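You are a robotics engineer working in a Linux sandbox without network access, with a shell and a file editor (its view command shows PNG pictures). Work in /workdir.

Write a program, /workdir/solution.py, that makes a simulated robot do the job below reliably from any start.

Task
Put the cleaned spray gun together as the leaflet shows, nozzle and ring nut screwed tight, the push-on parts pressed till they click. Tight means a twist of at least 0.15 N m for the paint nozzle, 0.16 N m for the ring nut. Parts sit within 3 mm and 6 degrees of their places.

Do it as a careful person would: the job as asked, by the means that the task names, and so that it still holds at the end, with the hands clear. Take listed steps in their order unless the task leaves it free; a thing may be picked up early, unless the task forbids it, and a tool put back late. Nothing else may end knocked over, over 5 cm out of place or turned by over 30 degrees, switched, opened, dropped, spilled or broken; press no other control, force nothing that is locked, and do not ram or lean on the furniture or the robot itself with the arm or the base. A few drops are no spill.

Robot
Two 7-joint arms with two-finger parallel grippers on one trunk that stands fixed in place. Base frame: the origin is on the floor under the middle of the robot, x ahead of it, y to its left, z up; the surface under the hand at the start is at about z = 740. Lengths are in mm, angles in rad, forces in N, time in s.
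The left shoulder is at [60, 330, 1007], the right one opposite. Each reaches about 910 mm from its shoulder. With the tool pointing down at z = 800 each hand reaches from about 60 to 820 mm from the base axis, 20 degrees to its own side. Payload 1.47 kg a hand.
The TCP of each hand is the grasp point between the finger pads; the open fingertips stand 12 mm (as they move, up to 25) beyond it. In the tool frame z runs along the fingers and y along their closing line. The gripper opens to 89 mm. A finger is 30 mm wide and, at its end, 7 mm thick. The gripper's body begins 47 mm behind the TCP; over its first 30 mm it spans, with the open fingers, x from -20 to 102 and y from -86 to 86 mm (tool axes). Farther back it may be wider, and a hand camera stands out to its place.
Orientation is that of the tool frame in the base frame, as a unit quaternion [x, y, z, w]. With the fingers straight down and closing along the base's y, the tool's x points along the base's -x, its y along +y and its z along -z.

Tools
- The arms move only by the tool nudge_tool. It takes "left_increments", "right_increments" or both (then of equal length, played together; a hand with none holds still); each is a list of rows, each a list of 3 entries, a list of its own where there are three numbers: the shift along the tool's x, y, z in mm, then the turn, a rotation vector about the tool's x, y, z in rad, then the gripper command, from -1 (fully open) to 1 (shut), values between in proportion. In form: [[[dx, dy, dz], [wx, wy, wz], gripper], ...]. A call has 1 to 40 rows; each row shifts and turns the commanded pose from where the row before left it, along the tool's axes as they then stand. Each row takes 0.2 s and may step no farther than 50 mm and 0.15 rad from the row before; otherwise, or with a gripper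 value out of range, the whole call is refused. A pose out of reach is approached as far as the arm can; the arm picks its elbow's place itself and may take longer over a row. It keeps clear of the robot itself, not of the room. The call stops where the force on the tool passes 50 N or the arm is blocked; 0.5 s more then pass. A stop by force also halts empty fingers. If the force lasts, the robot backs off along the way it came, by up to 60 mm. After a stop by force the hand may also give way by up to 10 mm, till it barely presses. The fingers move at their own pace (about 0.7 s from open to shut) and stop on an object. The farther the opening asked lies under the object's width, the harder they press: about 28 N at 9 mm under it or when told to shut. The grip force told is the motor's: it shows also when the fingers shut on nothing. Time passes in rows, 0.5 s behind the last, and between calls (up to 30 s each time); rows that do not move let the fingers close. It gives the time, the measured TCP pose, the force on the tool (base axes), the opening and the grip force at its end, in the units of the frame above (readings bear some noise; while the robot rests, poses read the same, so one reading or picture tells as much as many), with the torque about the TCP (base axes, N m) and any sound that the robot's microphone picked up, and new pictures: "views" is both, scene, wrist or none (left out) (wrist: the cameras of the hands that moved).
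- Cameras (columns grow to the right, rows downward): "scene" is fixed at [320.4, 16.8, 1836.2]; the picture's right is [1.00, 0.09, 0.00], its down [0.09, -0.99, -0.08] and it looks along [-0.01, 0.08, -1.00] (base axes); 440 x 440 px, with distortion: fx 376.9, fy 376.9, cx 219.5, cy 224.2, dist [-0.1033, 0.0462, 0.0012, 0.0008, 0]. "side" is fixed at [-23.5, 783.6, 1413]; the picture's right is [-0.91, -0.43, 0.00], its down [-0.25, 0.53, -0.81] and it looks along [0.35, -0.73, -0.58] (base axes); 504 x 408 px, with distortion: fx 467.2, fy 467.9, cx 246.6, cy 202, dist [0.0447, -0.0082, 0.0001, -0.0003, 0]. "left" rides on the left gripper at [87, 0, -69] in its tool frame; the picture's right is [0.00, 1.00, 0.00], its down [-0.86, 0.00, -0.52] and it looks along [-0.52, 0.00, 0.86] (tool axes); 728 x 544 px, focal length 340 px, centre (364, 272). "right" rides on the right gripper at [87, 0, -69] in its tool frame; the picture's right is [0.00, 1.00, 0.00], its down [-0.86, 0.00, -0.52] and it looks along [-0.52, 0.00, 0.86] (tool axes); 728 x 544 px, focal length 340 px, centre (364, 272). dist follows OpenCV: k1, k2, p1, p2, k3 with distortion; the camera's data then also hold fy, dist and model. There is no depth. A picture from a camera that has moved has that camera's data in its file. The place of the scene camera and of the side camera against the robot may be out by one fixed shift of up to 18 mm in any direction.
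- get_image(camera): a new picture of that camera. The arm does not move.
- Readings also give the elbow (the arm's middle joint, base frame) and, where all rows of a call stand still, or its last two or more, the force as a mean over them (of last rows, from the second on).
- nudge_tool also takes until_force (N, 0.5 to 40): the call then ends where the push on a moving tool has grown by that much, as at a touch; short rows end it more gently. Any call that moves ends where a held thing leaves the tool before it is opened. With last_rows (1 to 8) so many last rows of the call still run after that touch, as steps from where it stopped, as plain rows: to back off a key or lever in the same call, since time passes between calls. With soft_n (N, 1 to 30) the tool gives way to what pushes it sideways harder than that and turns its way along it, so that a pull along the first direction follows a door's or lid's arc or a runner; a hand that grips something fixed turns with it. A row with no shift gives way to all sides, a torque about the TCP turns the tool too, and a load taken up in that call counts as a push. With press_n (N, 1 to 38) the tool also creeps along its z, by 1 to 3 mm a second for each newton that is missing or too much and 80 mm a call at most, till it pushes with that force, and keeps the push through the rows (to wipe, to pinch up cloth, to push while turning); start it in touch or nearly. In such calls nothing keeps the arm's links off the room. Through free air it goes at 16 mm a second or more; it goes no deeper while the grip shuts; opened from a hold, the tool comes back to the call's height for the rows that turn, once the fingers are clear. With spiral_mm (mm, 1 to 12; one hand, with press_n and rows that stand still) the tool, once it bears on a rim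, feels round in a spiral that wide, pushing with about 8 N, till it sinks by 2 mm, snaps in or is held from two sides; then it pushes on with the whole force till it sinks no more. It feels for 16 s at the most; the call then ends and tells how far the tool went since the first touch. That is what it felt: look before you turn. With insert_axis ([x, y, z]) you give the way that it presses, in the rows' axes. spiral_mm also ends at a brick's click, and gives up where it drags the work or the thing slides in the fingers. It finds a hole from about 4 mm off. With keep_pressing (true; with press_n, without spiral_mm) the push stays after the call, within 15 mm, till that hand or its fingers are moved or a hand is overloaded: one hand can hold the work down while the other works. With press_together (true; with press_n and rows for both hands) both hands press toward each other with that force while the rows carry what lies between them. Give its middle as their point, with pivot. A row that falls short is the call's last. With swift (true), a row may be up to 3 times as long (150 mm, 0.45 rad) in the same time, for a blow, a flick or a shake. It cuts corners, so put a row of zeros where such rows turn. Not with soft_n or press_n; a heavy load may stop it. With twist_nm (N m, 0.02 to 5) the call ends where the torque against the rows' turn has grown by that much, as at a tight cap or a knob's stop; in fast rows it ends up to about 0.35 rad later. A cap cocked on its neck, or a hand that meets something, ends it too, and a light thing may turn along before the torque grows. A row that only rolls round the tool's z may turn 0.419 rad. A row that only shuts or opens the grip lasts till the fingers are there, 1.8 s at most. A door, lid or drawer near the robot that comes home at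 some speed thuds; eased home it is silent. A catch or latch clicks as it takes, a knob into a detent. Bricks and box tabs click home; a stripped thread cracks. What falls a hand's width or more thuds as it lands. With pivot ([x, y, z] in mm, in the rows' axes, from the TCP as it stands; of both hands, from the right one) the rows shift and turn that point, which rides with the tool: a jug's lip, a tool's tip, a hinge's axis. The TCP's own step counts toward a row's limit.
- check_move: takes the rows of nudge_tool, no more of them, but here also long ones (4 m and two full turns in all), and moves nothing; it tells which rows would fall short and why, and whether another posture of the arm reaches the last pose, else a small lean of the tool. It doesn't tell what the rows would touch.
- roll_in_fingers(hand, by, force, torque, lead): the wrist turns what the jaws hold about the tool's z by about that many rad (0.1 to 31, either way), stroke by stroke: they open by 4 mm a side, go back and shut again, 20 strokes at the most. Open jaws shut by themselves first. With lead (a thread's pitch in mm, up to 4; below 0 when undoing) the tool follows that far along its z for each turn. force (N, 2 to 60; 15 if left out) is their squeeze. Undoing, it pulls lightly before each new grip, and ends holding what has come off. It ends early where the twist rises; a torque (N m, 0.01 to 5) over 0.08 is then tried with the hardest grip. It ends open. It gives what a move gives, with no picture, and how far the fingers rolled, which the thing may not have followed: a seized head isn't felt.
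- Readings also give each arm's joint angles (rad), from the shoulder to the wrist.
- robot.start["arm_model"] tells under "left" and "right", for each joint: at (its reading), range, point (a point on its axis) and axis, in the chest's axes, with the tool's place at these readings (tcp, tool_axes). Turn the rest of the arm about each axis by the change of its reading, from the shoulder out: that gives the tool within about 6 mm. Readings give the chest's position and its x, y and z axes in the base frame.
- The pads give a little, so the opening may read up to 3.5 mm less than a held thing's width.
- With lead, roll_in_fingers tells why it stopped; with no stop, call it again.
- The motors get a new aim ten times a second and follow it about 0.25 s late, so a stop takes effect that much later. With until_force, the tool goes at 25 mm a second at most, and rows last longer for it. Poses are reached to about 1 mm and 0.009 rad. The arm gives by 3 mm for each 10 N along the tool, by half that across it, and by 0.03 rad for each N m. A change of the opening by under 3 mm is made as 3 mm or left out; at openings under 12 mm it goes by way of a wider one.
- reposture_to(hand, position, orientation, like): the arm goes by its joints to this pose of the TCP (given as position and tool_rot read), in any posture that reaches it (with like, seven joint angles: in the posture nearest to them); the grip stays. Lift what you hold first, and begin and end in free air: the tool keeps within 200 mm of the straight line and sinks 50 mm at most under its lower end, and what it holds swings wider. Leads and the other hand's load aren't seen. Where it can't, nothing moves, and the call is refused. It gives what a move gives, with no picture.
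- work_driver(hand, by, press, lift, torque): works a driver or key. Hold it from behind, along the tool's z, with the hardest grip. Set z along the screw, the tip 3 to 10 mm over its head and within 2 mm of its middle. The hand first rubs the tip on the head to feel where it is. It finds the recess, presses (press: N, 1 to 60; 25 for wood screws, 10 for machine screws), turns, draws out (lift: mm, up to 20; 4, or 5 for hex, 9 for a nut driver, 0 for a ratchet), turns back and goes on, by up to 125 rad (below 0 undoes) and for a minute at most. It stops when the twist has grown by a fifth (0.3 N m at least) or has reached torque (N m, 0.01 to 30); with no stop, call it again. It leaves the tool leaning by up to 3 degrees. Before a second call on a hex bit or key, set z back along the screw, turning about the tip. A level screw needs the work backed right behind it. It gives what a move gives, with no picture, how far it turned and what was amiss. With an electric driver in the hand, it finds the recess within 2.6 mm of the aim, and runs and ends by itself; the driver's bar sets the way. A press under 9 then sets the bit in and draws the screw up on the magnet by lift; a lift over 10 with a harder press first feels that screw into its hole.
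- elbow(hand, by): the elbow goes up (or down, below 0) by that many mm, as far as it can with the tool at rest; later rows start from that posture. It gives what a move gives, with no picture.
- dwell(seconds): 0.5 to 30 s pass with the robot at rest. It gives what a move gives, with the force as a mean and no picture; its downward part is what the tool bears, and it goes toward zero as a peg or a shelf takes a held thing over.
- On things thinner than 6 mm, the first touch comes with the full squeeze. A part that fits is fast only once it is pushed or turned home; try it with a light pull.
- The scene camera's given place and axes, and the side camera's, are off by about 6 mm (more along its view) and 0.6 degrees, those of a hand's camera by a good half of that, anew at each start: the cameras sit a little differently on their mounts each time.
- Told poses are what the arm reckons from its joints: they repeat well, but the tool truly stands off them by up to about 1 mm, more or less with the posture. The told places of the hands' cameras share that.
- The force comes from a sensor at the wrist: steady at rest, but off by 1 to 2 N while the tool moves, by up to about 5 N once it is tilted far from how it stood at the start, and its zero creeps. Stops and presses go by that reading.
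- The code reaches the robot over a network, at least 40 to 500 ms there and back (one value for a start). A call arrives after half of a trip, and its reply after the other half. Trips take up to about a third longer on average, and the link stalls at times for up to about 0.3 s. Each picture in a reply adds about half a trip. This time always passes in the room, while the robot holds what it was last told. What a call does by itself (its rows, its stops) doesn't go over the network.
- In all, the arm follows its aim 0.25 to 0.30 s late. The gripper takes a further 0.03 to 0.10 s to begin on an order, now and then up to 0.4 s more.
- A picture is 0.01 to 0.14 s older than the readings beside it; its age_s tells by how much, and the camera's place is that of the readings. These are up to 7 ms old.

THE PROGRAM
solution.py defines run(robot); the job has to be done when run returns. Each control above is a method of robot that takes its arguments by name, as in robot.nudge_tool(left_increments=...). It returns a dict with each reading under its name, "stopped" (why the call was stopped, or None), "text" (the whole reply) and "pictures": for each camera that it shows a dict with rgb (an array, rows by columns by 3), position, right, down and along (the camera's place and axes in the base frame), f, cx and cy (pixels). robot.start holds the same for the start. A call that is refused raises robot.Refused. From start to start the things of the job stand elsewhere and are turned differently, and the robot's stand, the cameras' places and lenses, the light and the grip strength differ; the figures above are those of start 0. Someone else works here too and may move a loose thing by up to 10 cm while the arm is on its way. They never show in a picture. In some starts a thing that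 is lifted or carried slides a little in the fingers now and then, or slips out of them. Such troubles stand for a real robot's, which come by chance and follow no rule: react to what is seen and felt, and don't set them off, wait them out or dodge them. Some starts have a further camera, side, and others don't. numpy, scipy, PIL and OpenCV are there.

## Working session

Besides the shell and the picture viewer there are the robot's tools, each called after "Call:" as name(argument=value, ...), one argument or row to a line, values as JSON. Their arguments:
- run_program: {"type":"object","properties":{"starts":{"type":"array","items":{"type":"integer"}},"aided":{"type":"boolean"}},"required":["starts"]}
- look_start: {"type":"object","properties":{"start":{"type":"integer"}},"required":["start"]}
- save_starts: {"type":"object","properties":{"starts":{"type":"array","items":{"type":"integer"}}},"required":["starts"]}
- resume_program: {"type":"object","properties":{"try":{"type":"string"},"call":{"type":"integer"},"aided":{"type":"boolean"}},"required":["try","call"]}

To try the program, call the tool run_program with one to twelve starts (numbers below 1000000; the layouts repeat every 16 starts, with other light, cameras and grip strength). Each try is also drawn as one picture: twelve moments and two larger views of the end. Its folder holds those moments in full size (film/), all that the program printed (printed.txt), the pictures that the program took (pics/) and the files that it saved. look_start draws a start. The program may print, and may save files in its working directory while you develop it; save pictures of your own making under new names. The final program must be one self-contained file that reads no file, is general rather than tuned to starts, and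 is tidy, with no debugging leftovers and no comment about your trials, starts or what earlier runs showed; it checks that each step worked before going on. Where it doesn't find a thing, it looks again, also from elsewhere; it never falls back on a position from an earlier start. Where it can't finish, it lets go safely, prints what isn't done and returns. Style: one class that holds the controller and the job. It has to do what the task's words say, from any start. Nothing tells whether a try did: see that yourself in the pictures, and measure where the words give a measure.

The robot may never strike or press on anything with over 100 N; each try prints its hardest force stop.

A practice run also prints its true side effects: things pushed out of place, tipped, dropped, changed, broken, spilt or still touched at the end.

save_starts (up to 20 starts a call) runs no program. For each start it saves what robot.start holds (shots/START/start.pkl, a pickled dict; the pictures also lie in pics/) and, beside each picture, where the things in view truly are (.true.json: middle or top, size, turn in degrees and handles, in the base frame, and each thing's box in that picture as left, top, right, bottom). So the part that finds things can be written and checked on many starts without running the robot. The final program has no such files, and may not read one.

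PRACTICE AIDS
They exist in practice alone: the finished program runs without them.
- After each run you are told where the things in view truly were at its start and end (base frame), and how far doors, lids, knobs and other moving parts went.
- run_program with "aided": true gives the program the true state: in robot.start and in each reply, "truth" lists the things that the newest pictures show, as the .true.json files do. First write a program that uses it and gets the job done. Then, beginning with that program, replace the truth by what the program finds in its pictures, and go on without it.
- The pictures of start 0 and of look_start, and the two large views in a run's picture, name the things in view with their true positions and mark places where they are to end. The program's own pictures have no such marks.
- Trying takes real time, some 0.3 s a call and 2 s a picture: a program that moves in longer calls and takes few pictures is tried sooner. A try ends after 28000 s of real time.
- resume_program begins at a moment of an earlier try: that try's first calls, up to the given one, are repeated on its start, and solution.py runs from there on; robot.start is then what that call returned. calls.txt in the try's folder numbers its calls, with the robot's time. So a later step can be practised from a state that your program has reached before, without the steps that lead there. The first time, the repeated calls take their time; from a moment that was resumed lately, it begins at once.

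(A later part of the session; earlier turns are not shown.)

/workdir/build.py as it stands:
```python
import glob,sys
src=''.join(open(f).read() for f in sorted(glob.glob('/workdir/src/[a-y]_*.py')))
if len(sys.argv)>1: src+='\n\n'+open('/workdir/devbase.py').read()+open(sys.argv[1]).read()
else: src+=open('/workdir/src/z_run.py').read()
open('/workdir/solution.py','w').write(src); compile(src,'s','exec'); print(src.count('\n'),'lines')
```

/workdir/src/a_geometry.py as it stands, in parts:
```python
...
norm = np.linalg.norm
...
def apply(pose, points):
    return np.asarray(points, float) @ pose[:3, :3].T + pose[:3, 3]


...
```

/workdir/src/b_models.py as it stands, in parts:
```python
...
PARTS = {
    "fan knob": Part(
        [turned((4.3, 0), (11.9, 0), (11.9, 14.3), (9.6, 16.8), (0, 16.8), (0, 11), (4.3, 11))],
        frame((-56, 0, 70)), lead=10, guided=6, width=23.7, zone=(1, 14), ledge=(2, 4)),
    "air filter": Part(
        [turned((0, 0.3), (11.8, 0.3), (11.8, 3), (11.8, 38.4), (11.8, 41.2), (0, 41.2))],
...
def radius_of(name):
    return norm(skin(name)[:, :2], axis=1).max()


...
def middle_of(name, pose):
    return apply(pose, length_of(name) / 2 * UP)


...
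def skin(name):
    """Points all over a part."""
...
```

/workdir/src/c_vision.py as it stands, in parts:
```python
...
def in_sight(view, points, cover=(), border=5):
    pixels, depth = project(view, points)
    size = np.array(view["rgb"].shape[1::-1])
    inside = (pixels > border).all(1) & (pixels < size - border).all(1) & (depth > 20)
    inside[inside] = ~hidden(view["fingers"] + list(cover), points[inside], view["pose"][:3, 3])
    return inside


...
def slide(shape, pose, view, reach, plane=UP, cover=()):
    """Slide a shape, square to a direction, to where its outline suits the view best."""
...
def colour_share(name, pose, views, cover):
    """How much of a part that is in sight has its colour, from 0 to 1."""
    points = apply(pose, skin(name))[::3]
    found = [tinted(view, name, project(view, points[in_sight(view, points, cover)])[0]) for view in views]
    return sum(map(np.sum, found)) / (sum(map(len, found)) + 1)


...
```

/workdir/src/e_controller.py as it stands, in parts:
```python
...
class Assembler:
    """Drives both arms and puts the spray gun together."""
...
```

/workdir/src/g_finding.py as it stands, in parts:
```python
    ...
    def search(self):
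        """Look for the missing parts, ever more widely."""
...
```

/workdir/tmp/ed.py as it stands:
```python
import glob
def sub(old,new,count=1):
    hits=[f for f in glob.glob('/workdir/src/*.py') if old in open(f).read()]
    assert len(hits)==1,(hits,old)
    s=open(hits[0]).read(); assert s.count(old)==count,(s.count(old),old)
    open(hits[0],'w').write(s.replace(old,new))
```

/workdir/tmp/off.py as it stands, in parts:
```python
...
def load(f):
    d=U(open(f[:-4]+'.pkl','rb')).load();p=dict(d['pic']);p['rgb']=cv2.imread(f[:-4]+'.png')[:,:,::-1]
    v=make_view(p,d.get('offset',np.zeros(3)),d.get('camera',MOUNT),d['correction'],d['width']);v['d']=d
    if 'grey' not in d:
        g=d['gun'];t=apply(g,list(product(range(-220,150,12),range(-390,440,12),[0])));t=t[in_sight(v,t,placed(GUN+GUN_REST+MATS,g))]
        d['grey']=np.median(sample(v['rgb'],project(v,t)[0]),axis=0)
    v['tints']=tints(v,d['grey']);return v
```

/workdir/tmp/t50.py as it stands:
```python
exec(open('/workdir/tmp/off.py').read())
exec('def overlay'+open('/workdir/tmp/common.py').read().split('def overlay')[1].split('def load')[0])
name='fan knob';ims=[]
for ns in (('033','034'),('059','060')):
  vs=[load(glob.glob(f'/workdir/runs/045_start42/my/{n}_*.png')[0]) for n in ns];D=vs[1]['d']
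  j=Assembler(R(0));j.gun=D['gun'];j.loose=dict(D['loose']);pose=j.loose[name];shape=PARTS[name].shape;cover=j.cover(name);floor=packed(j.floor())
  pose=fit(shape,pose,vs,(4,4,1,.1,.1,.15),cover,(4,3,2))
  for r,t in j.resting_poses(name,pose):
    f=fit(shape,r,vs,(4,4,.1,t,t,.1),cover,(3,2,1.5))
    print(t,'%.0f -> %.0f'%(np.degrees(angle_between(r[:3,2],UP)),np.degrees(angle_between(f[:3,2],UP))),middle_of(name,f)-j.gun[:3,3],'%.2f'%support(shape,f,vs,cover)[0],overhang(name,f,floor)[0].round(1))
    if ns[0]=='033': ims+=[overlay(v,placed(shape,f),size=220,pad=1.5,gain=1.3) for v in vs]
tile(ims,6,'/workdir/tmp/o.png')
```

View /workdir/tmp/o.png

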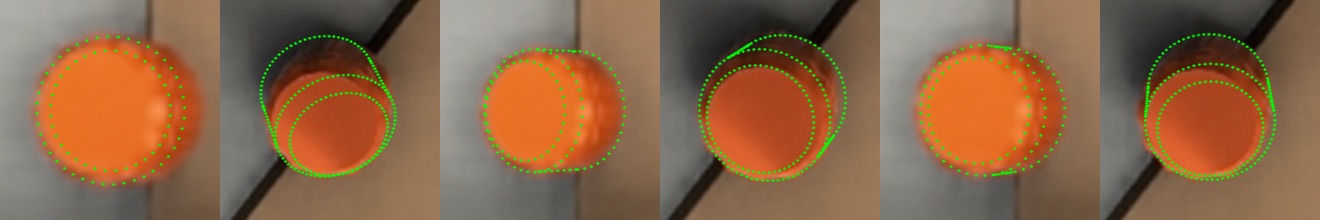

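```bash
cd /workdir/tmp; python3 - <<'E'
from ed import sub
sub("points[(points - middle) @ way > 0.6 * radius_of(name)]","points[(points - middle) @ way > 4.5]")
E
cd ..; python3 tmp/t50.py; python3 tmp/t49.py runs/045_start42;  python3 build.py tmp/full.py
```

```text
0.001 0 -> 0 [ 67.51 326.39  14.4 ] 0.41 5.5
0.04 26 -> 26 [ 67.34 325.46  12.94] 0.53 -7.0
0.1 17 -> 16 [ 67.4  324.8   13.32] 0.48 4.1
0.001 0 -> 0 [ 67.93 326.37  14.38] 0.40 5.5
0.04 26 -> 26 [ 67.72 325.59  12.99] 0.53 -6.9
0.1 17 -> 18 [ 67.74 324.97  13.72] 0.47 3.9
045_start42 030 knob e1.4 26/27 | 033 knob e1.4 26/27 | 036 knob e1.4 25/27 | 043 knob e1.2 25/27 | 046 knob e1.1 27/27 | 049 knob e1.4 25/27 | 056 knob e1.5 26/27 | 059 knob e1.3 26/27 | 062 knob e1.4 25/27
1962 lines
```

Call:
run_program(
  starts=[41,42,46,47,48,49],
  aided=true,
)

```text
start 41: the program ran to its end; ended at 1401 s after 668 calls; force stops 0; side effects: none; picture: runs/046_start41/film.png
truly, at the start (base frame, mm): valve spring middle [417.0, 201.0, 764.0], turned -35.0 degrees; valve stem middle [346.0, 454.0, 766.0], turned -158.0 degrees; nozzle seal middle [325.0, 340.0, 757.0], turned -90.0 degrees; air baffle middle [542.0, 62.0, 746.0], turned 50.0 degrees; air cap middle [637.0, 382.0, 761.0], turned 12.0 degrees; air filter middle [520.0, 239.0, 767.0], turned -147.0 degrees; paint nozzle middle [376.0, 11.0, 754.0], turned 36.0 degrees; ring nut middle [300.0, 154.0, 758.0], turned 66.0 degrees; filter cover middle [541.0, 372.0, 756.0], turned 30.0 degrees; fan knob middle [396.0, 111.0, 748.0], turned 83.0 degrees; cup gasket middle [523.0, -217.0, 775.0], turned 180.0 degrees; suction tube middle [414.0, -210.0, 763.0], turned 0.0 degrees; tube strainer middle [331.0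, -214.0, 764.0], turned 180.0 degrees
truly, at the end (base frame, mm): valve spring middle [475.0, 60.0, 863.0], turned -53.0 degrees; valve stem middle [476.0, 59.0, 882.0], turned 141.0 degrees; nozzle seal middle [475.0, 60.0, 867.0], turned -105.0 degrees; air baffle middle [475.0, 60.0, 871.0], turned 18.0 degrees; air cap middle [475.0, 60.0, 898.0], turned -88.0 degrees; air filter middle [476.0, 120.0, 811.0], turned -175.0 degrees; paint nozzle middle [475.0, 60.0, 890.0], turned -32.0 degrees; ring nut middle [475.0, 60.0, 872.0], turned 77.0 degrees; filter cover middle [475.0, 120.0, 827.0], turned -30.0 degrees; fan knob middle [419.0, 60.0, 819.0], turned -22.0 degrees; cup gasket middle [475.0, -15.0, 840.0], turned 180.0 degrees; suction tube middle [475.0, -62.0, 840.0], turned 0.0 degrees; tube strainer middle [475.0, -114.0, 840.0], turned 178.0 degrees; bubble level middle [330.0, 560.0, 759.0], turned -90.0 degrees; paint sieve middle [410.0, 560.0, 762.0], turned -90.0 degrees; flow cup middle [510.0, 560.0, 781.0], turned -90.0 degrees
nozzle seal the hand was stopped on its way | nozzle seal it isn't in the fingers | The spray gun is put together. | END t=1401 real=877

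start 42: the program ran to its end; ended at 1139 s after 620 calls; force stops 0; side effects: none; picture: runs/046_start42/film.png
truly, at the start (base frame, mm): valve spring middle [298.0, -62.0, 758.0], turned 77.0 degrees; valve stem middle [426.0, 537.0, 766.0], turned 46.0 degrees; nozzle seal middle [275.0, 390.0, 757.0], turned -90.0 degrees; air baffle middle [222.0, 110.0, 746.0], turned -76.0 degrees; air cap middle [317.0, 494.0, 761.0], turned -125.0 degrees; air filter middle [307.0, 342.0, 767.0], turned 2.0 degrees; paint nozzle middle [350.0, 292.0, 760.0], turned 103.0 degrees; ring nut middle [292.0, 31.0, 754.0], turned 86.0 degrees; filter cover middle [475.0, 288.0, 756.0], turned 96.0 degrees; fan knob middle [492.0, 435.0, 753.0], turned 99.0 degrees; cup gasket middle [473.0, -167.0, 775.0], turned -180.0 degrees; suction tube middle [364.0, -160.0, 763.0], turned 0.0 degrees; tube strainer middle [281.0, -164.0, 764.0], turned 180.0 degrees; flow cup middle [460.0, 610.0, 781.0], turned -90.0 degrees; paint sieve middle [360.0, 610.0, 762.0], turned -90.0 degrees; bubble level middle [280.0, 610.0, 759.0], turned -90.0 degrees
truly, at the end (base frame, mm): valve spring middle [425.0, 110.0, 863.0], turned 112.0 degrees; valve stem middle [426.0, 110.0, 882.0], turned -45.0 degrees; nozzle seal middle [425.0, 111.0, 867.0], turned -152.0 degrees; air baffle middle [425.0, 111.0, 871.0], turned -46.0 degrees; air cap middle [426.0, 110.0, 898.0], turned 90.0 degrees; air filter middle [424.0, 171.0, 811.0], turned -42.0 degrees; paint nozzle middle [425.0, 110.0, 890.0], turned -26.0 degrees; ring nut middle [425.0, 110.0, 872.0], turned 114.0 degrees; filter cover middle [425.0, 170.0, 827.0], turned 36.0 degrees; fan knob middle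 [369.0, 110.0, 819.0], turned 10.0 degrees; cup gasket middle [425.0, 36.0, 840.0], turned 0.0 degrees; suction tube middle [425.0, -12.0, 840.0], turned 1.0 degrees; tube strainer middle [425.0, -64.0, 840.0], turned 179.0 degrees; flow cup middle [460.0, 610.0, 781.0], turned -90.0 degrees; paint sieve middle [360.0, 610.0, 762.0], turned -90.0 degrees
fan knob something has been moved | The spray gun is put together. | END t=1139 real=773

start 46: the program ran to its end; ended at 1634 s after 906 calls; force stops 0; side effects: none; picture: runs/046_start46/film.png
truly, at the start (base frame, mm): valve spring middle [282.0, 26.0, 758.0], turned -120.0 degrees; valve stem middle [430.0, 430.0, 766.0], turned -132.0 degrees; nozzle seal middle [325.0, 340.0, 757.0], turned -90.0 degrees; air baffle middle [325.0, 172.0, 751.0], turned -90.0 degrees; air cap middle [474.0, 252.0, 767.0], turned 39.0 degrees; air filter middle [409.0, 110.0, 761.0], turned 37.0 degrees; paint nozzle middle [556.0, -24.0, 754.0], turned -107.0 degrees; ring nut middle [390.0, -71.0, 754.0], turned -81.0 degrees; filter cover middle [511.0, 407.0, 750.0], turned 107.0 degrees; fan knob middle [699.0, 367.0, 748.0], turned -89.0 degrees; cup gasket middle [523.0, -217.0, 775.0], turned -180.0 degrees; suction tube middle [414.0, -210.0, 763.0], turned 0.0 degrees; tube strainer middle [331.0, -214.0, 764.0], turned 180.0 degrees
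truly, at the end (base frame, mm): valve spring middle [475.0, 60.0, 863.0], turned -106.0 degrees; valve stem middle [474.0, 60.0, 882.0], turned 171.0 degrees; nozzle seal middle [475.0, 60.0, 867.0], turned -133.0 degrees; air baffle middle [476.0, 60.0, 871.0], turned -55.0 degrees; air cap middle [475.0, 61.0, 898.0], turned 89.0 degrees; air filter middle [474.0, 120.0, 811.0], turned -56.0 degrees; paint nozzle middle [475.0, 60.0, 890.0], turned 113.0 degrees; ring nut middle [475.0, 60.0, 872.0], turned -101.0 degrees; filter cover middle [475.0, 120.0, 827.0], turned 91.0 degrees; fan knob middle [419.0, 60.0, 819.0], turned -119.0 degrees; cup gasket middle [475.0, -14.0, 840.0], turned -180.0 degrees; suction tube middle [475.0, -62.0, 840.0], turned 0.0 degrees; tube strainer middle [475.0, -114.0, 840.0], turned 165.0 degrees; paint sieve middle [410.0, 560.0, 762.0], turned -90.0 degrees; bubble level middle [330.0, 560.0, 759.0], turned -90.0 degrees; flow cup middle [510.0, 560.0, 781.0], turned -90.0 degrees
valve spring something has been moved | nozzle seal there is no way to take it | ring nut something has been moved | tube strainer it doesn't go on | The spray gun is put together. | END t=1634 real=1104

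start 47: the program ran to its end; ended at 1134 s after 603 calls; force stops 0; side effects: none; picture: runs/046_start47/film.png
truly, at the start (base frame, mm): valve spring middle [639.0, 154.0, 758.0], turned 144.0 degrees; valve stem middle [443.0, 259.0, 772.0], turned -7.0 degrees; nozzle seal middle [375.0, 390.0, 757.0], turned -90.0 degrees; air baffle middle [607.0, 290.0, 752.0], turned -87.0 degrees; air cap middle [340.0, 133.0, 761.0], turned 147.0 degrees; air filter middle [418.0, 312.0, 767.0], turned 172.0 degrees; paint nozzle middle [537.0, 366.0, 760.0], turned 129.0 degrees; ring nut middle [430.0, 24.0, 754.0], turned 120.0 degrees; filter cover middle [476.0, 497.0, 750.0], turned 6.0 degrees; fan knob middle [605.0, -42.0, 748.0], turned -40.0 degrees; cup gasket middle [573.0, -167.0, 775.0], turned 180.0 degrees; suction tube middle [464.0, -160.0, 763.0], turned 0.0 degrees; tube strainer middle [381.0, -164.0, 764.0], turned 180.0 degrees; flow cup middle [560.0, 610.0, 781.0], turned -90.0 degrees; paint sieve middle [460.0, 610.0, 762.0], turned -90.0 degrees; bubble level middle [380.0, 610.0, 759.0], turned -90.0 degrees
truly, at the end (base frame, mm): valve spring middle [525.0, 110.0, 863.0], turned 128.0 degrees; valve stem middle [526.0, 110.0, 882.0], turned -23.0 degrees; nozzle seal middle [525.0, 110.0, 867.0], turned -141.0 degrees; air baffle middle [525.0, 110.0, 871.0], turned -133.0 degrees; air cap middle [525.0, 110.0, 898.0], turned 90.0 degrees; air filter middle [525.0, 170.0, 811.0], turned 125.0 degrees; paint nozzle middle [525.0, 110.0, 890.0], turned 42.0 degrees; ring nut middle [525.0, 110.0, 872.0], turned -145.0 degrees; filter cover middle [525.0, 170.0, 827.0], turned -70.0 degrees; fan knob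 middle [469.0, 110.0, 819.0], turned -39.0 degrees; cup gasket middle [525.0, 35.0, 840.0], turned 180.0 degrees; suction tube middle [525.0, -12.0, 840.0], turned 0.0 degrees; tube strainer middle [525.0, -64.0, 840.0], turned 178.0 degrees; bubble level middle [380.0, 610.0, 759.0], turned -90.0 degrees; paint sieve middle [460.0, 610.0, 762.0], turned -90.0 degrees; flow cup middle [560.0, 610.0, 781.0], turned -90.0 degrees
fan knob something has been moved | The spray gun is put together. | END t=1134 real=781

start 48: the program ran to its end; ended at 1167 s after 657 calls; force stops 0; side effects: none; picture: runs/046_start48/film.png
truly, at the start (base frame, mm): valve spring middle [444.0, 301.0, 764.0], turned 54.0 degrees; valve stem middle [375.0, 466.0, 766.0], turned -78.0 degrees; nozzle seal middle [275.0, 340.0, 757.0], turned -90.0 degrees; air baffle middle [651.0, 242.0, 746.0], turned 82.0 degrees; air cap middle [312.0, 114.0, 761.0], turned 6.0 degrees; air filter middle [223.0, 259.0, 761.0], turned 179.0 degrees; paint nozzle middle [212.0, 66.0, 754.0], turned -100.0 degrees; ring nut middle [474.0, 201.0, 760.0], turned -40.0 degrees; filter cover middle [351.0, 188.0, 756.0], turned 57.0 degrees; fan knob middle [498.0, 116.0, 748.0], turned 22.0 degrees; cup gasket middle [473.0, -217.0, 775.0], turned -180.0 degrees; suction tube middle [364.0, -210.0, 763.0], turned 0.0 degrees; tube strainer middle [281.0, -214.0, 764.0], turned 180.0 degrees; leaflet middle [711.0, -34.0, 873.0], turned -83.0 degrees; flow cup middle [460.0, 560.0, 781.0], turned -90.0 degrees; paint sieve middle [360.0, 560.0, 762.0], turned -90.0 degrees
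truly, at the end (base frame, mm): valve spring middle [425.0, 60.0, 863.0], turned 41.0 degrees; valve stem middle [425.0, 60.0, 882.0], turned -86.0 degrees; nozzle seal middle [425.0, 61.0, 867.0], turned -128.0 degrees; air baffle middle [426.0, 61.0, 871.0], turned -51.0 degrees; air cap middle [425.0, 60.0, 898.0], turned 90.0 degrees; air filter middle [425.0, 121.0, 811.0], turned 145.0 degrees; paint nozzle middle [425.0, 60.0, 890.0], turned -148.0 degrees; ring nut middle [425.0, 60.0, 872.0], turned -63.0 degrees; filter cover middle [425.0, 120.0, 827.0], turned 12.0 degrees; fan knob middle [369.0, 60.0, 819.0], turned 22.0 degrees; cup gasket middle [425.0, -14.0, 840.0], turned -180.0 degrees; suction tube middle [425.0, -62.0, 840.0], turned 1.0 degrees; tube strainer middle [425.0, -114.0, 840.0], turned 3.0 degrees; flow cup middle [460.0, 560.0, 781.0], turned -90.0 degrees; paint sieve middle [360.0, 560.0, 762.0], turned -90.0 degrees; bubble level middle [280.0, 560.0, 759.0], turned -90.0 degrees
fan knob something has been moved | valve spring something has been moved | The spray gun is put together. | END t=1167 real=821

start 49: the program ran to its end; ended at 1223 s after 685 calls; force stops 0; side effects: none; picture: runs/046_start49/film.png
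truly, at the start (base frame, mm): valve spring middle [595.0, 234.0, 764.0], turned -30.0 degrees; valve stem middle [660.0, 14.0, 766.0], turned 148.0 degrees; nozzle seal middle [375.0, 290.0, 757.0], turned -90.0 degrees; air baffle middle [445.0, -49.0, 746.0], turned 46.0 degrees; air cap middle [361.0, 407.0, 761.0], turned -173.0 degrees; air filter middle [548.0, 212.0, 767.0], turned 101.0 degrees; paint nozzle middle [567.0, -153.0, 751.0], turned 104.0 degrees; ring nut middle [411.0, -143.0, 754.0], turned -165.0 degrees; filter cover middle [427.0, 59.0, 750.0], turned 19.0 degrees; fan knob middle [310.0, 213.0, 748.0], turned 143.0 degrees; cup gasket middle [573.0, -267.0, 775.0], turned -180.0 degrees; suction tube middle [464.0, -260.0, 763.0], turned 0.0 degrees; tube strainer middle [381.0, -264.0, 764.0], turned 180.0 degrees; bubble level middle [380.0, 510.0, 759.0], turned -90.0 degrees; paint sieve middle [460.0, 510.0, 762.0], turned -90.0 degrees; flow cup middle [560.0, 510.0, 781.0], turned -90.0 degrees
truly, at the end (base frame, mm): valve spring middle [525.0, 10.0, 863.0], turned -56.0 degrees; valve stem middle [525.0, 10.0, 882.0], turned 161.0 degrees; nozzle seal middle [525.0, 10.0, 867.0], turned -171.0 degrees; air baffle middle [524.0, 10.0, 871.0], turned -179.0 degrees; air cap middle [525.0, 10.0, 898.0], turned 92.0 degrees; air filter middle [525.0, 70.0, 811.0], turned 73.0 degrees; paint nozzle middle [525.0, 10.0, 890.0], turned 94.0 degrees; ring nut middle [525.0, 10.0, 872.0], turned -141.0 degrees; filter cover middle [525.0, 70.0, 827.0], turned 19.0 degrees; fan knob middle [469.0, 10.0, 819.0], turned 143.0 degrees; cup gasket middle [525.0, -64.0, 840.0], turned -180.0 degrees; suction tube middle [525.0, -112.0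, 840.0], turned 0.0 degrees; tube strainer middle [525.0, -164.0, 840.0], turned 179.0 degrees; bubble level middle [380.0, 510.0, 759.0], turned -90.0 degrees; paint sieve middle [460.0, 510.0, 762.0], turned -90.0 degrees; flow cup middle [560.0, 510.0, 781.0], turned -90.0 degrees
nozzle seal it doesn't sit in its place | The spray gun is put together. | END t=1223 real=861
```

```bash
cd /workdir; ./g 046 42 gasket 150; ./g 046 46 strainer 170; ./g 046 48 strainer 150; for s in 41 42 46 47 48 49; do echo $s $(grep -c 'heard: snap' runs/046_start$s/log.txt) $(grep pushed runs/046_start$s/log.txt | awk '{print $NF}' | tr '\n' ' ') $(grep -c 'rose to the torque' runs/046_start$s/log.txt); done
```

```text
===== cup gasket t=957 real=682
  plan cup gasket right direct True lean 0 az -0 held [-0.   -2.5  49.58] [0. 1. 0.] 1.0s
   watch tube strainer 0.30
  CMP located cup gasket err [-1.18  0.33  1.12] tilt est 90.2 true 90.0
  CMP gripped w=4.8 s0=0.54 cup gasket err [-1.15 -0.28  1.12] tilt est 89.8 true 91.0
  SLID [-0.46  0.09  0.52] 2.2 deg
   inserted to 7.3 of 9.2 [ 1.4 -2.3 -3.3]
  TRUE seat miss [ 1.2  -8.01 -2.12] tilt 90 yaw -179.0
  seat cup gasket score 0.59 height 7.3 tilt 1.1 [0.02 0.03] yaw -0.0
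   pushed 1.4 [ -4.7 -17.    6. ] True
  TRUE seat miss [ 1.2  -0.01 -1.12] tilt 90 yaw 0.0
  seat cup gasket score 0.61 height -0.1 tilt 0.3 [0.04 0.19] yaw 0.0
===== tube strainer t=1284 real=878
  plan tube strainer right direct True lean 30 az 90 held [-1.17  0.   29.23] [-0.87 -0.   -0.5 ] 0.9s
  CMP located tube strainer err [-2.97  1.64  1.17] tilt est 89.9 true 90.0
  CMP gripped w=20.7 s0=0.44 tube strainer err [-2.84  1.73  1.21] tilt est 89.9 true 90.0
   >> nudge_tool the right tool went since the first touch: [-2.8, 14.0, 1.5] | stopped in row 2 (right hand): it sank and bears again, or is held from two sides; the com
  SLID [-7.41 -0.06  3.15] 39.2 deg
   inserted to 7.9 of 6 [-0.4 -1.7  0. ]
SETBACK tube strainer it doesn't go on
   >> nudge_tool the right tool went since the first touch: [0.2, 0.6, 1.7]
   inserted to 13.5 of 6 [  0.4 -10.5  -2.9]
SETBACK tube strainer it doesn't go on
   >> nudge_tool the right tool went since the first touch: [-0.2, 0.6, -0.2]
  SLID [-1.22  0.01  0.41] 3.6 deg
   inserted to 12.5 of 6 [ 1.2 -9.5 -2.8]
SETBACK tube strainer it doesn't go on
   >> nudge_tool the right tool went since the first touch: [0.1, 0.2, 0.7]
   inserted to 13.3 of 6 [  0.9 -10.   -2.6]
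SETBACK tube strainer it doesn't go on
   >> nudge_tool the right tool went since the first touch: [0.5, 0.2, 1.1]
   inserted to 13.4 of 6 [ 1.4 -9.9 -2.7]
SETBACK tube strainer it doesn't go on
   >> nudge_tool the right tool went since the first touch: [-0.1, 0.2, 1.5]
   inserted to 12.7 of 6 [ 0.9 -9.3 -2.7]
SETBACK tube strainer it doesn't go on
   >> nudge_tool the right tool went since the first touch: [-0.3, 0.1, -0.6]
   inserted to 13.2 of 6 [ 1.  -9.3 -3.1]
SETBACK tube strainer it doesn't go on
   >> nudge_tool the right tool went since the first touch: [-0.5, 0.4, 0.0]
   inserted to 12.9 of 6 [ 0.8 -9.5 -3. ]
SETBACK tube strainer it doesn't go on
   >> nudge_tool the right tool went since the first touch: [-0.3, 0.2, 1.3]
   inserted to 13.2 of 6 [  0.6 -10.8  -3. ]
SETBACK tube strainer it doesn't go on
   >> nudge_tool the right tool went since the first touch: [-0.5, 0.4, 0.1]
   inserted to 12.7 of 6 [ 0.6 -9.4 -2.7]
SETBACK tube strainer it doesn't go on
   >> nudge_tool the right tool went since the first touch: [-0.4, 0.5, -0.3]
   inserted to 12.4 of 6 [  0.3 -10.4  -3.1]
SETBACK tube strainer it doesn't go on
   >> nudge_tool the right tool went since the first touch: [-0.6, 9.0, -3.9] | stopped in row 2 (right hand): it sank and bears again, or is held from two sides; the com
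   inserted to 3.9 of 6 [ 0.7 -2.8 -2.1]
   >> nudge_tool heard: snap, snap
   pushed 4.2 [ -2.2 -12.4   1.6] True
  TRUE seat miss [ 1.61 -1.39 -1.17] tilt 90 yaw 165.0
  seat tube strainer score 0.62 height 0.2 tilt 1.1 [-0.09  0.26] yaw 0.0
  TRUE seat miss [ 1.61 -1.39 -1.17] tilt 90 yaw 165.0
  seat tube strainer score 0.64 height 0.2 tilt 1.2 [-0.08  0.31] yaw 0.0
The spray gun is put together.
END t=1634 real=1104
===== tube strainer t=1078 real=773
unreachable left [([424.0, -114.0, 970.0], np.float64(-90.0)), ([424.0, -114.0, 866.0], np.float64(-90.0)), ([424.0, -144.0, 918.0], np.float64(-90.0)
  plan tube strainer right direct False lean 30 az 90 held [20.83  0.   17.73] [-0.87 -0.    0.5 ] 4.0s
  CMP located tube strainer err [-1.85 -1.1   0.57] tilt est 90.0 true 90.0
  CMP gripped w=20.9 s0=0.47 tube strainer err [-1.24 -2.42  0.35] tilt est 90.1 true 90.0
  SEARCH ['tube strainer']
   candidate tube strainer 0.72 [-119.6   -78.05   10.54] [-0. -1.  0.]
   candidate tube strainer 0.17 [-143.85 -272.09   24.  ] [ 0.03 -1.    0.  ]
   candidate tube strainer 0.72 [-119.61  -78.04   10.59] [-0. -1.  0.]
  plan tube strainer right direct True lean 0 az 90 held [12.5   0.   21.48] [-1. -0. -0.] 0.6s
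  CMP located tube strainer err [-1.38 -0.04  0.2 ] tilt est 91.3 true 90.0
  CMP gripped w=20.9 s0=0.43 tube strainer err [-1.36 -0.44  0.21] tilt est 91.4 true 90.0
   inserted to 1.1 of 6 [-0.8 -0.9  0.4]
   pushed 1.6 [ -1.6 -14.9   3.6] True
  TRUE seat miss [ 1.32  0.33 -0.46] tilt 90 yaw 3.0
  seat tube strainer score 0.54 height -0.2 tilt 1.3 [-0.01  0.2 ] yaw 0.0
  TRUE seat miss [ 1.32  0.33 -0.46] tilt 90 yaw 3.0
  seat tube strainer score 0.54 height -0.3 tilt 1.6 [-0.04  0.3 ] yaw -0.0
The spray gun is put together.
END t=1167 real=821
41 5 True False True True True 2
42 5 True True False True True True 2
46 4 True True False True False False False True 2
47 5 True True False True True True 2
48 5 True False True True True 2
49 5 True True False True True True 2
```

```bash
cd /workdir; ./g 046 46 tube 190 | sed '/===== tube strainer/,$d'; ./g 046 47 'suction' 190; ./g 046 46 'seal' 170 | grep -v 'candidate.* 0\.[0-3]' | head -30
```

```text
===== suction tube t=1150 real=814
  plan suction tube right direct True lean 0 az -90 held [-44.     0.    21.37] [ 1. -0. -0.] 0.3s
  CMP located suction tube err [-2.14  1.71  0.65] tilt est 89.9 true 90.0
  CMP gripped w=9.6 s0=0.74 suction tube err [-2.44  2.2   0.64] tilt est 90.0 true 90.0
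   >> nudge_tool the right tool went since the first touch: [-0.2, 2.0, -5.7]
  SLID [ 0.77  0.09 -5.89] 6.1 deg
   inserted to -0.2 of 6 [ -4.1 -10.7   3.4]
   pushed 9.8 [ -6.9 -20.7   2.3] False
  TRUE seat miss [ 1.79 -2.64 -5.17] tilt 95 yaw 18.0
  seat suction tube score 0.73 height 2.1 tilt 2.7 [-0.01  2.07] yaw -0.0
   pushed 2.9 [ -0.5 -36.3   2.7] False
   pushed 1.5 [ -1.2 -36.    3.1] False
  TRUE seat miss [ 1.79 -1.64 -5.17] tilt 95 yaw 17.0
  seat suction tube score 0.69 height 3.4 tilt 1.6 [0.08 1.34] yaw -0.0
  TRUE seat miss [ 1.79 -1.64 -5.17] tilt 95 yaw 17.0
  seat suction tube score 0.61 height 0.6 tilt 2.4 [-0.17  0.63] yaw 0.0
===== suction tube t=1026 real=727
  plan suction tube right direct True lean 0 az -90 held [-44.     0.    21.37] [ 1. -0. -0.] 0.4s
  CMP located suction tube err [1.01 2.21 1.08] tilt est 90.1 true 90.0
  CMP gripped w=9.9 s0=0.74 suction tube err [1.12 2.19 1.09] tilt est 90.1 true 90.0
   inserted to 1.7 of 6 [ 0.3 -0.6 -0.1]
   pushed 2.7 [ -5.1 -16.2   3.2] True
  TRUE seat miss [-1.11 -2.01 -1.56] tilt 90 yaw 0.0
  seat suction tube score 0.72 height 0.4 tilt 0.5 [0.   0.47] yaw 0.0
  TRUE seat miss [-1.11 -2.01 -1.56] tilt 90 yaw 0.0
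  seat suction tube score 0.72 height 0.4 tilt 0.5 [0.05 0.56] yaw 0.0
===== nozzle seal t=434 real=425
  SEARCH ['nozzle seal']
   candidate nozzle seal 1.00 [-85.83 279.05   7.74] [0. 0. 1.]
   candidate nozzle seal 0.43 [-148.35  276.22   16.87] [-0.  0.  1.]
   touched -0.5186695900324594 [0.1 0.4 0.3]
  TRUE seat miss [ 1.22 -1.44  4.96] tilt 23 yaw -133.0
  seat nozzle seal score 0.28 height 3.9 tilt 0.8 [-0.02  0.06] yaw 0.0
  TRUE seat miss [ 1.22 -1.44  4.96] tilt 23 yaw -133.0
  seat nozzle seal score 0.38 height 0.0 tilt 42.8 [ 2.75 -0.77] yaw 0.8
SETBACK nozzle seal there is no way to take it
  TRUE seat miss [ 1.22 -1.44  4.96] tilt 23 yaw -133.0
  seat nozzle seal score 0.28 height 3.9 tilt 1.3 [-0.02  0.05] yaw -0.1
  TRUE seat miss [ 1.22 -1.44  4.96] tilt 23 yaw -133.0
  seat nozzle seal score 0.33 height 2.8 tilt 46.3 [ 2.65 -2.72] yaw -0.6
  SEARCH ['nozzle seal']
  plan nozzle seal left direct True lean 4 az -18 held [11.    0.   23.83] [-0.5  -0.   -0.87] 2.7s
  CMP located nozzle seal err [-1.63  0.94 -2.11] tilt est 34.2 true 23.0
  CMP gripped w=30.7 s0=0.41 nozzle seal err [-0.99  1.38 -2.06] tilt est 34.2 true 22.0
  SLID [ 0.48  0.02 -1.22] 0.8 deg
   inserted to 2.2 of 7 [-0.1  0.5  0.3]
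  TRUE seat miss [ 1.22 -1.44 -1.04] tilt 0 yaw -132.0
  seat nozzle seal score 0.66 height 0.7 tilt 1.3 [-0.01 -0.  ] yaw 0.0
  TRUE seat miss [ 1.22 -1.44 -1.04] tilt 0 yaw -132.0
  seat nozzle seal score 0.60 height -0.2 tilt 0.3 [-1.01  0.57] yaw -0.0
   pushed 0.2 [-2.5  2.2  7.8] False
  TRUE seat miss [ 1.22 -1.44 -1.04] tilt 0 yaw -132.0
  seat nozzle seal score 0.55 height 0.9 tilt 2.0 [-0.46 -0.09] yaw -0.0
  TRUE seat miss [ 1.22 -1.44 -1.04] tilt 0 yaw -132.0
  seat nozzle seal score 0.56 height -0.1 tilt 1.3 [-0.91  0.1 ] yaw -0.0
```

```bash
cd /workdir; for d in runs/04[3-6]_start*; do awk -v d=$(basename $d) '/^=====/{p=$3} /inserted/{if(p=="tube"||p=="strainer")s=s" | "p" i"$3} /went since/{if(p=="tube"||p=="strainer")s=s" SP"} /pushed/{if(p=="tube"||p=="strainer"){gsub(/[\[\]]/," ");s=s" p"$2" F"$4" "substr($NF,1,1)}} END{if(s)print d,substr(s,1,150)}' $d/log.txt; done; grep -h '^grip [a-z]* 0 ' runs/04[3-6]*/log.txt | awk '{print int($5)}' | sort -n | uniq -c | tr '\n' ';'; grep -A32 '===== suction' runs/046_start46/log.txt | grep -e until_force | cut -c1-150; echo; grep -h -e 'went since' -e '^=====' runs/04[3-6]*/log.txt | awk '/^=====/{p=$3} /went since/{c[p]++} END{for(k in c)printf "%s %d; ",k,c[k]}'
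```

```text
043_start32  SP | tube i2.1 p1.1 F-16.4 T | strainer i1.3 p1.6 F-15.9 T
043_start34  SP | tube i1.3 p1.6 F-17.5 T | strainer i1.7 p1.9 F-16.2 T
044_start36  SP | tube i0.2 p0.0 F-0.8 T | strainer i2.5 p1.8 F-15.7 T
044_start38  SP | tube i1.9 p1.1 F-18.7 T | strainer i0.2 p1.6 F-15.7 T
045_start24  SP | tube i0.6 p0.7 F-14.6 T | strainer i0.5 p1.6 F-13.9 T
045_start42  | tube i1.4 p1.8 F-17.8 T | strainer i1.0 p1.7 F-14.4 T
045_start43  SP | tube i1.4 p1.1 F-12. T | strainer i2.1 p2.0 F-15.5 T
045_start44  SP | tube i1.4 p0.9 F-14.3 T | strainer i0.4 p1.8 F-15.5 T
045_start45  | tube i1.6 p1.5 F-14. T | strainer i1.2 p1.5 F-14.1 T
046_start41  SP | tube i1.3 p1.2 F-14.1 T | strainer i1.3 p2.0 F-15.9 T
046_start42  | tube i1.4 p1.7 F-17. T | strainer i2.1 p1.7 F-15.1 T
046_start46  SP | tube i-0.2 p9.8 F-20.7 F p2.9 F-36.3 F p1.5 F-36. F SP | strainer i7.9 SP | strainer i13.5 SP | strainer i12.5 SP | strainer i13.3 SP | strainer
046_start47  | tube i1.7 p2.7 F-16.2 T | strainer i1.8 p2.0 F-14.7 T
046_start48  | tube i1.2 p1.5 F-16.1 T | strainer i1.1 p1.6 F-14.9 T
046_start49  SP | tube i0.3 p0.0 F-1.3 T SP | strainer i-1.5 p1.4 F-14.9 T
      4 16;     15 17;     14 18;      5 19;      5 20;      9 21;     39 22;      3 23;      6 25;     46 26;    163 27;     13 28;move right True [ 411.85 -202.45  785.  ] [ 0.47  0.28 -0.43] [ 0.1 -0.5 -0.4] {'until_force': 3}  

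cap 5; strainer 13; gasket 31; tube 10; baffle 25; knob 16; seal 5; spring 11; filter 16; nozzle 10; cover 9; stem 4; 
```

```bash
cd /workdir; cat > tmp/t51.py <<'E'
import glob,re,sys,collections,numpy as np
D=collections.defaultdict(list)
for f in sorted(glob.glob(f'/workdir/runs/{sys.argv[1]}_start*/log.txt')):
    p=None;prev=None;stop=None
    for l in open(f):
        if l.startswith('====='): p=l.split()[2];first=True
        m=re.match(r'move \w+ False \[.*?\] \[(.*?)\] \[(.*?)\] .*until_force.: (2.5|7)',l)
        if m: stop=np.linalg.norm(np.array(m.group(1).split(),float))
        m=re.search(r'went since the first touch: \[(.*?)\]',l)
        if m and first:
            v=np.array(m.group(1).split(','),float);ax=1 if p in('gasket','tube','strainer') else 2
            D[p].append('%.0f:%.0f/%.1f'%(stop,abs(v[ax]),np.linalg.norm(np.delete(v,ax))));first=False
for p,v in D.items(): print(p,' '.join(v))
E
python3 tmp/t51.py '04[3-6]'
```

```text
knob 10:1/0.9 9:1/1.2 10:8/1.0 10:7/0.8 10:7/0.2 11:7/0.8 11:7/0.9 10:7/0.9 11:7/0.8 11:7/0.9 16:5/1.7 11:9/1.0 10:0/1.2 11:1/0.8 12:9/3.5
filter 30:0/0.7 28:26/1.6 28:0/2.4 29:28/1.9 28:27/0.8 19:0/2.0 28:26/1.3 28:27/0.7 27:0/2.4 26:0/0.9 24:0/1.6 26:0/0.8 27:28/1.6 19:0/1.8 27:28/1.1
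spring 23:24/1.8 23:0/1.7 23:23/1.1 25:0/2.7 12:0/3.0 21:0/2.7 24:24/1.5 24:23/2.2 20:0/1.7 13:0/3.2 23:0/3.1
cap 7:1/1.5 10:9/2.9 8:5/0.6 10:8/3.0 9:6/1.0
tube 12:1/0.7 13:10/0.4 9:2/0.9 11:1/1.9 11:1/0.4 11:1/2.5 12:2/3.0 10:2/2.3 11:2/5.7 12:2/1.5
cover 9:7/0.6 8:0/1.4 10:1/0.9 10:0/0.9 11:0/1.2 10:6/1.2 10:1/1.1 11:0/1.1 10:1/0.8
stem 25:0/3.5 26:24/4.2 26:25/3.5 25:24/3.5
baffle 5:3/2.3 20:14/2.5 11:3/2.2
nozzle 8:3/0.7 7:2/0.3 6:0/0.2 7:4/1.3 5:2/0.4 4:2/5.8 5:3/1.3 7:2/1.9 6:4/0.3 6:1/1.1
seal 6:2/0.9 9:4/0.9 9:2/1.2
gasket 15:10/9.1 7:8/3.8 10:8/3.7 8:8/4.9 9:8/5.1
strainer 14:14/3.2 9:1/1.4
```

```bash
cd /workdir; cat > tmp/t52.py <<'E'
exec(open('/workdir/tmp/off.py').read())
res=[]
for d in sys.argv[2:]:
    for f in sorted(glob.glob(d+'/my/*.png')):
        if '_approach_' in f or '_overlook_' in f and not f.endswith('overlook_.png'):
            v=load(f);D=v['d'];j=Assembler(R(0));j.gun=D['gun'];j.loose=dict(D['loose']);j.fitted=D['fitted'];T={t['name']:t for t in D['truth'] or []}
            for n,p in j.loose.items():
                cover=j.cover(n)
                if norm(middle_of(n,p)[:2]-v['tool'][:2,3])<220 and in_sight(v,apply(p,skin(n)),cover,30).mean()>0.6:
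                    e=norm(middle_of(n,p)-T[n]['centre']) if n in T else 99
                    res.append((n,slide(PARTS[n].shape,p,v,4,cover=cover)[1],colour_share(n,p,[v],cover),e,f[5:]))
pickle.dump(res,open(sys.argv[1],'wb'))
E
export OMP_NUM_THREADS=1; (timeout 550 python3 tmp/t52.py tmp/a.pk runs/046_start* runs/044_start24 & timeout 550 python3 tmp/t52.py tmp/b.pk runs/045_start* runs/044_start33; wait); python3 - <<'E'
import pickle,numpy as np
R=pickle.load(open('/workdir/tmp/a.pk','rb'))+pickle.load(open('/workdir/tmp/b.pk','rb'))
for n in dict.fromkeys(r[0] for r in R):
    g=np.array([r[1:3] for r in R if r[0]==n and r[3]<5]);b=[r for r in R if r[0]==n and r[3]>=5]
    print(n,len(g),'edge',np.percentile(g[:,0],[0,3,50]).round(2),'col',np.percentile(g[:,1],[0,3,50]).round(2),'lowedge col',g[g[:,0]<0.26][:,1].round(1)[:8],'MOVED',[(round(float(r[1]),2),round(float(r[2]),2),round(r[3])) for r in b[:4]])
E
```

```text
fan knob 70 edge [0.22 0.25 0.54] col [0.01 0.05 0.81] lowedge col [0.3 0.1 0.2] MOVED []
paint nozzle 146 edge [0.26 0.32 0.44] col [0.41 0.42 0.69] lowedge col [] MOVED []
air baffle 114 edge [0.5  0.51 0.68] col [0.48 0.65 0.83] lowedge col [] MOVED [(0.65, 0.67, 15), (0.44, 0.25, 15), (0.27, 0.31, 15), (0.21, 0.33, 15)]
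ring nut 172 edge [0.36 0.43 0.58] col [0.09 0.28 0.87] lowedge col [] MOVED []
valve spring 92 edge [0.21 0.23 0.41] col [0.15 0.24 0.67] lowedge col [0.8 0.2 0.2 0.3 0.1 0.3 0.4 0.4] MOVED [(0.22, 0.52, 6)]
air filter 73 edge [0.31 0.41 0.54] col [0.01 0.02 0.4 ] lowedge col [] MOVED [(0.01, 0.0, 60)]
nozzle seal 164 edge [0.48 0.53 0.64] col [0.35 0.45 0.67] lowedge col [] MOVED []
filter cover 91 edge [0.37 0.45 0.62] col [0.35 0.56 0.87] lowedge col [] MOVED []
air cap 199 edge [0.39 0.43 0.58] col [0.05 0.33 0.83] lowedge col [] MOVED []
valve stem 121 edge [0.25 0.3  0.45] col [0.01 0.03 0.45] lowedge col [0.7] MOVED []
suction tube 102 edge [0.56 0.66 0.73] col [0.08 0.23 0.97] lowedge col [] MOVED []
tube strainer 147 edge [0.13 0.3  0.45] col [0.08 0.11 0.52] lowedge col [0.1 0.1 0.1] MOVED []
cup gasket 51 edge [0.55 0.56 0.62] col [0.43 0.46 0.63] lowedge col [] MOVED []
```

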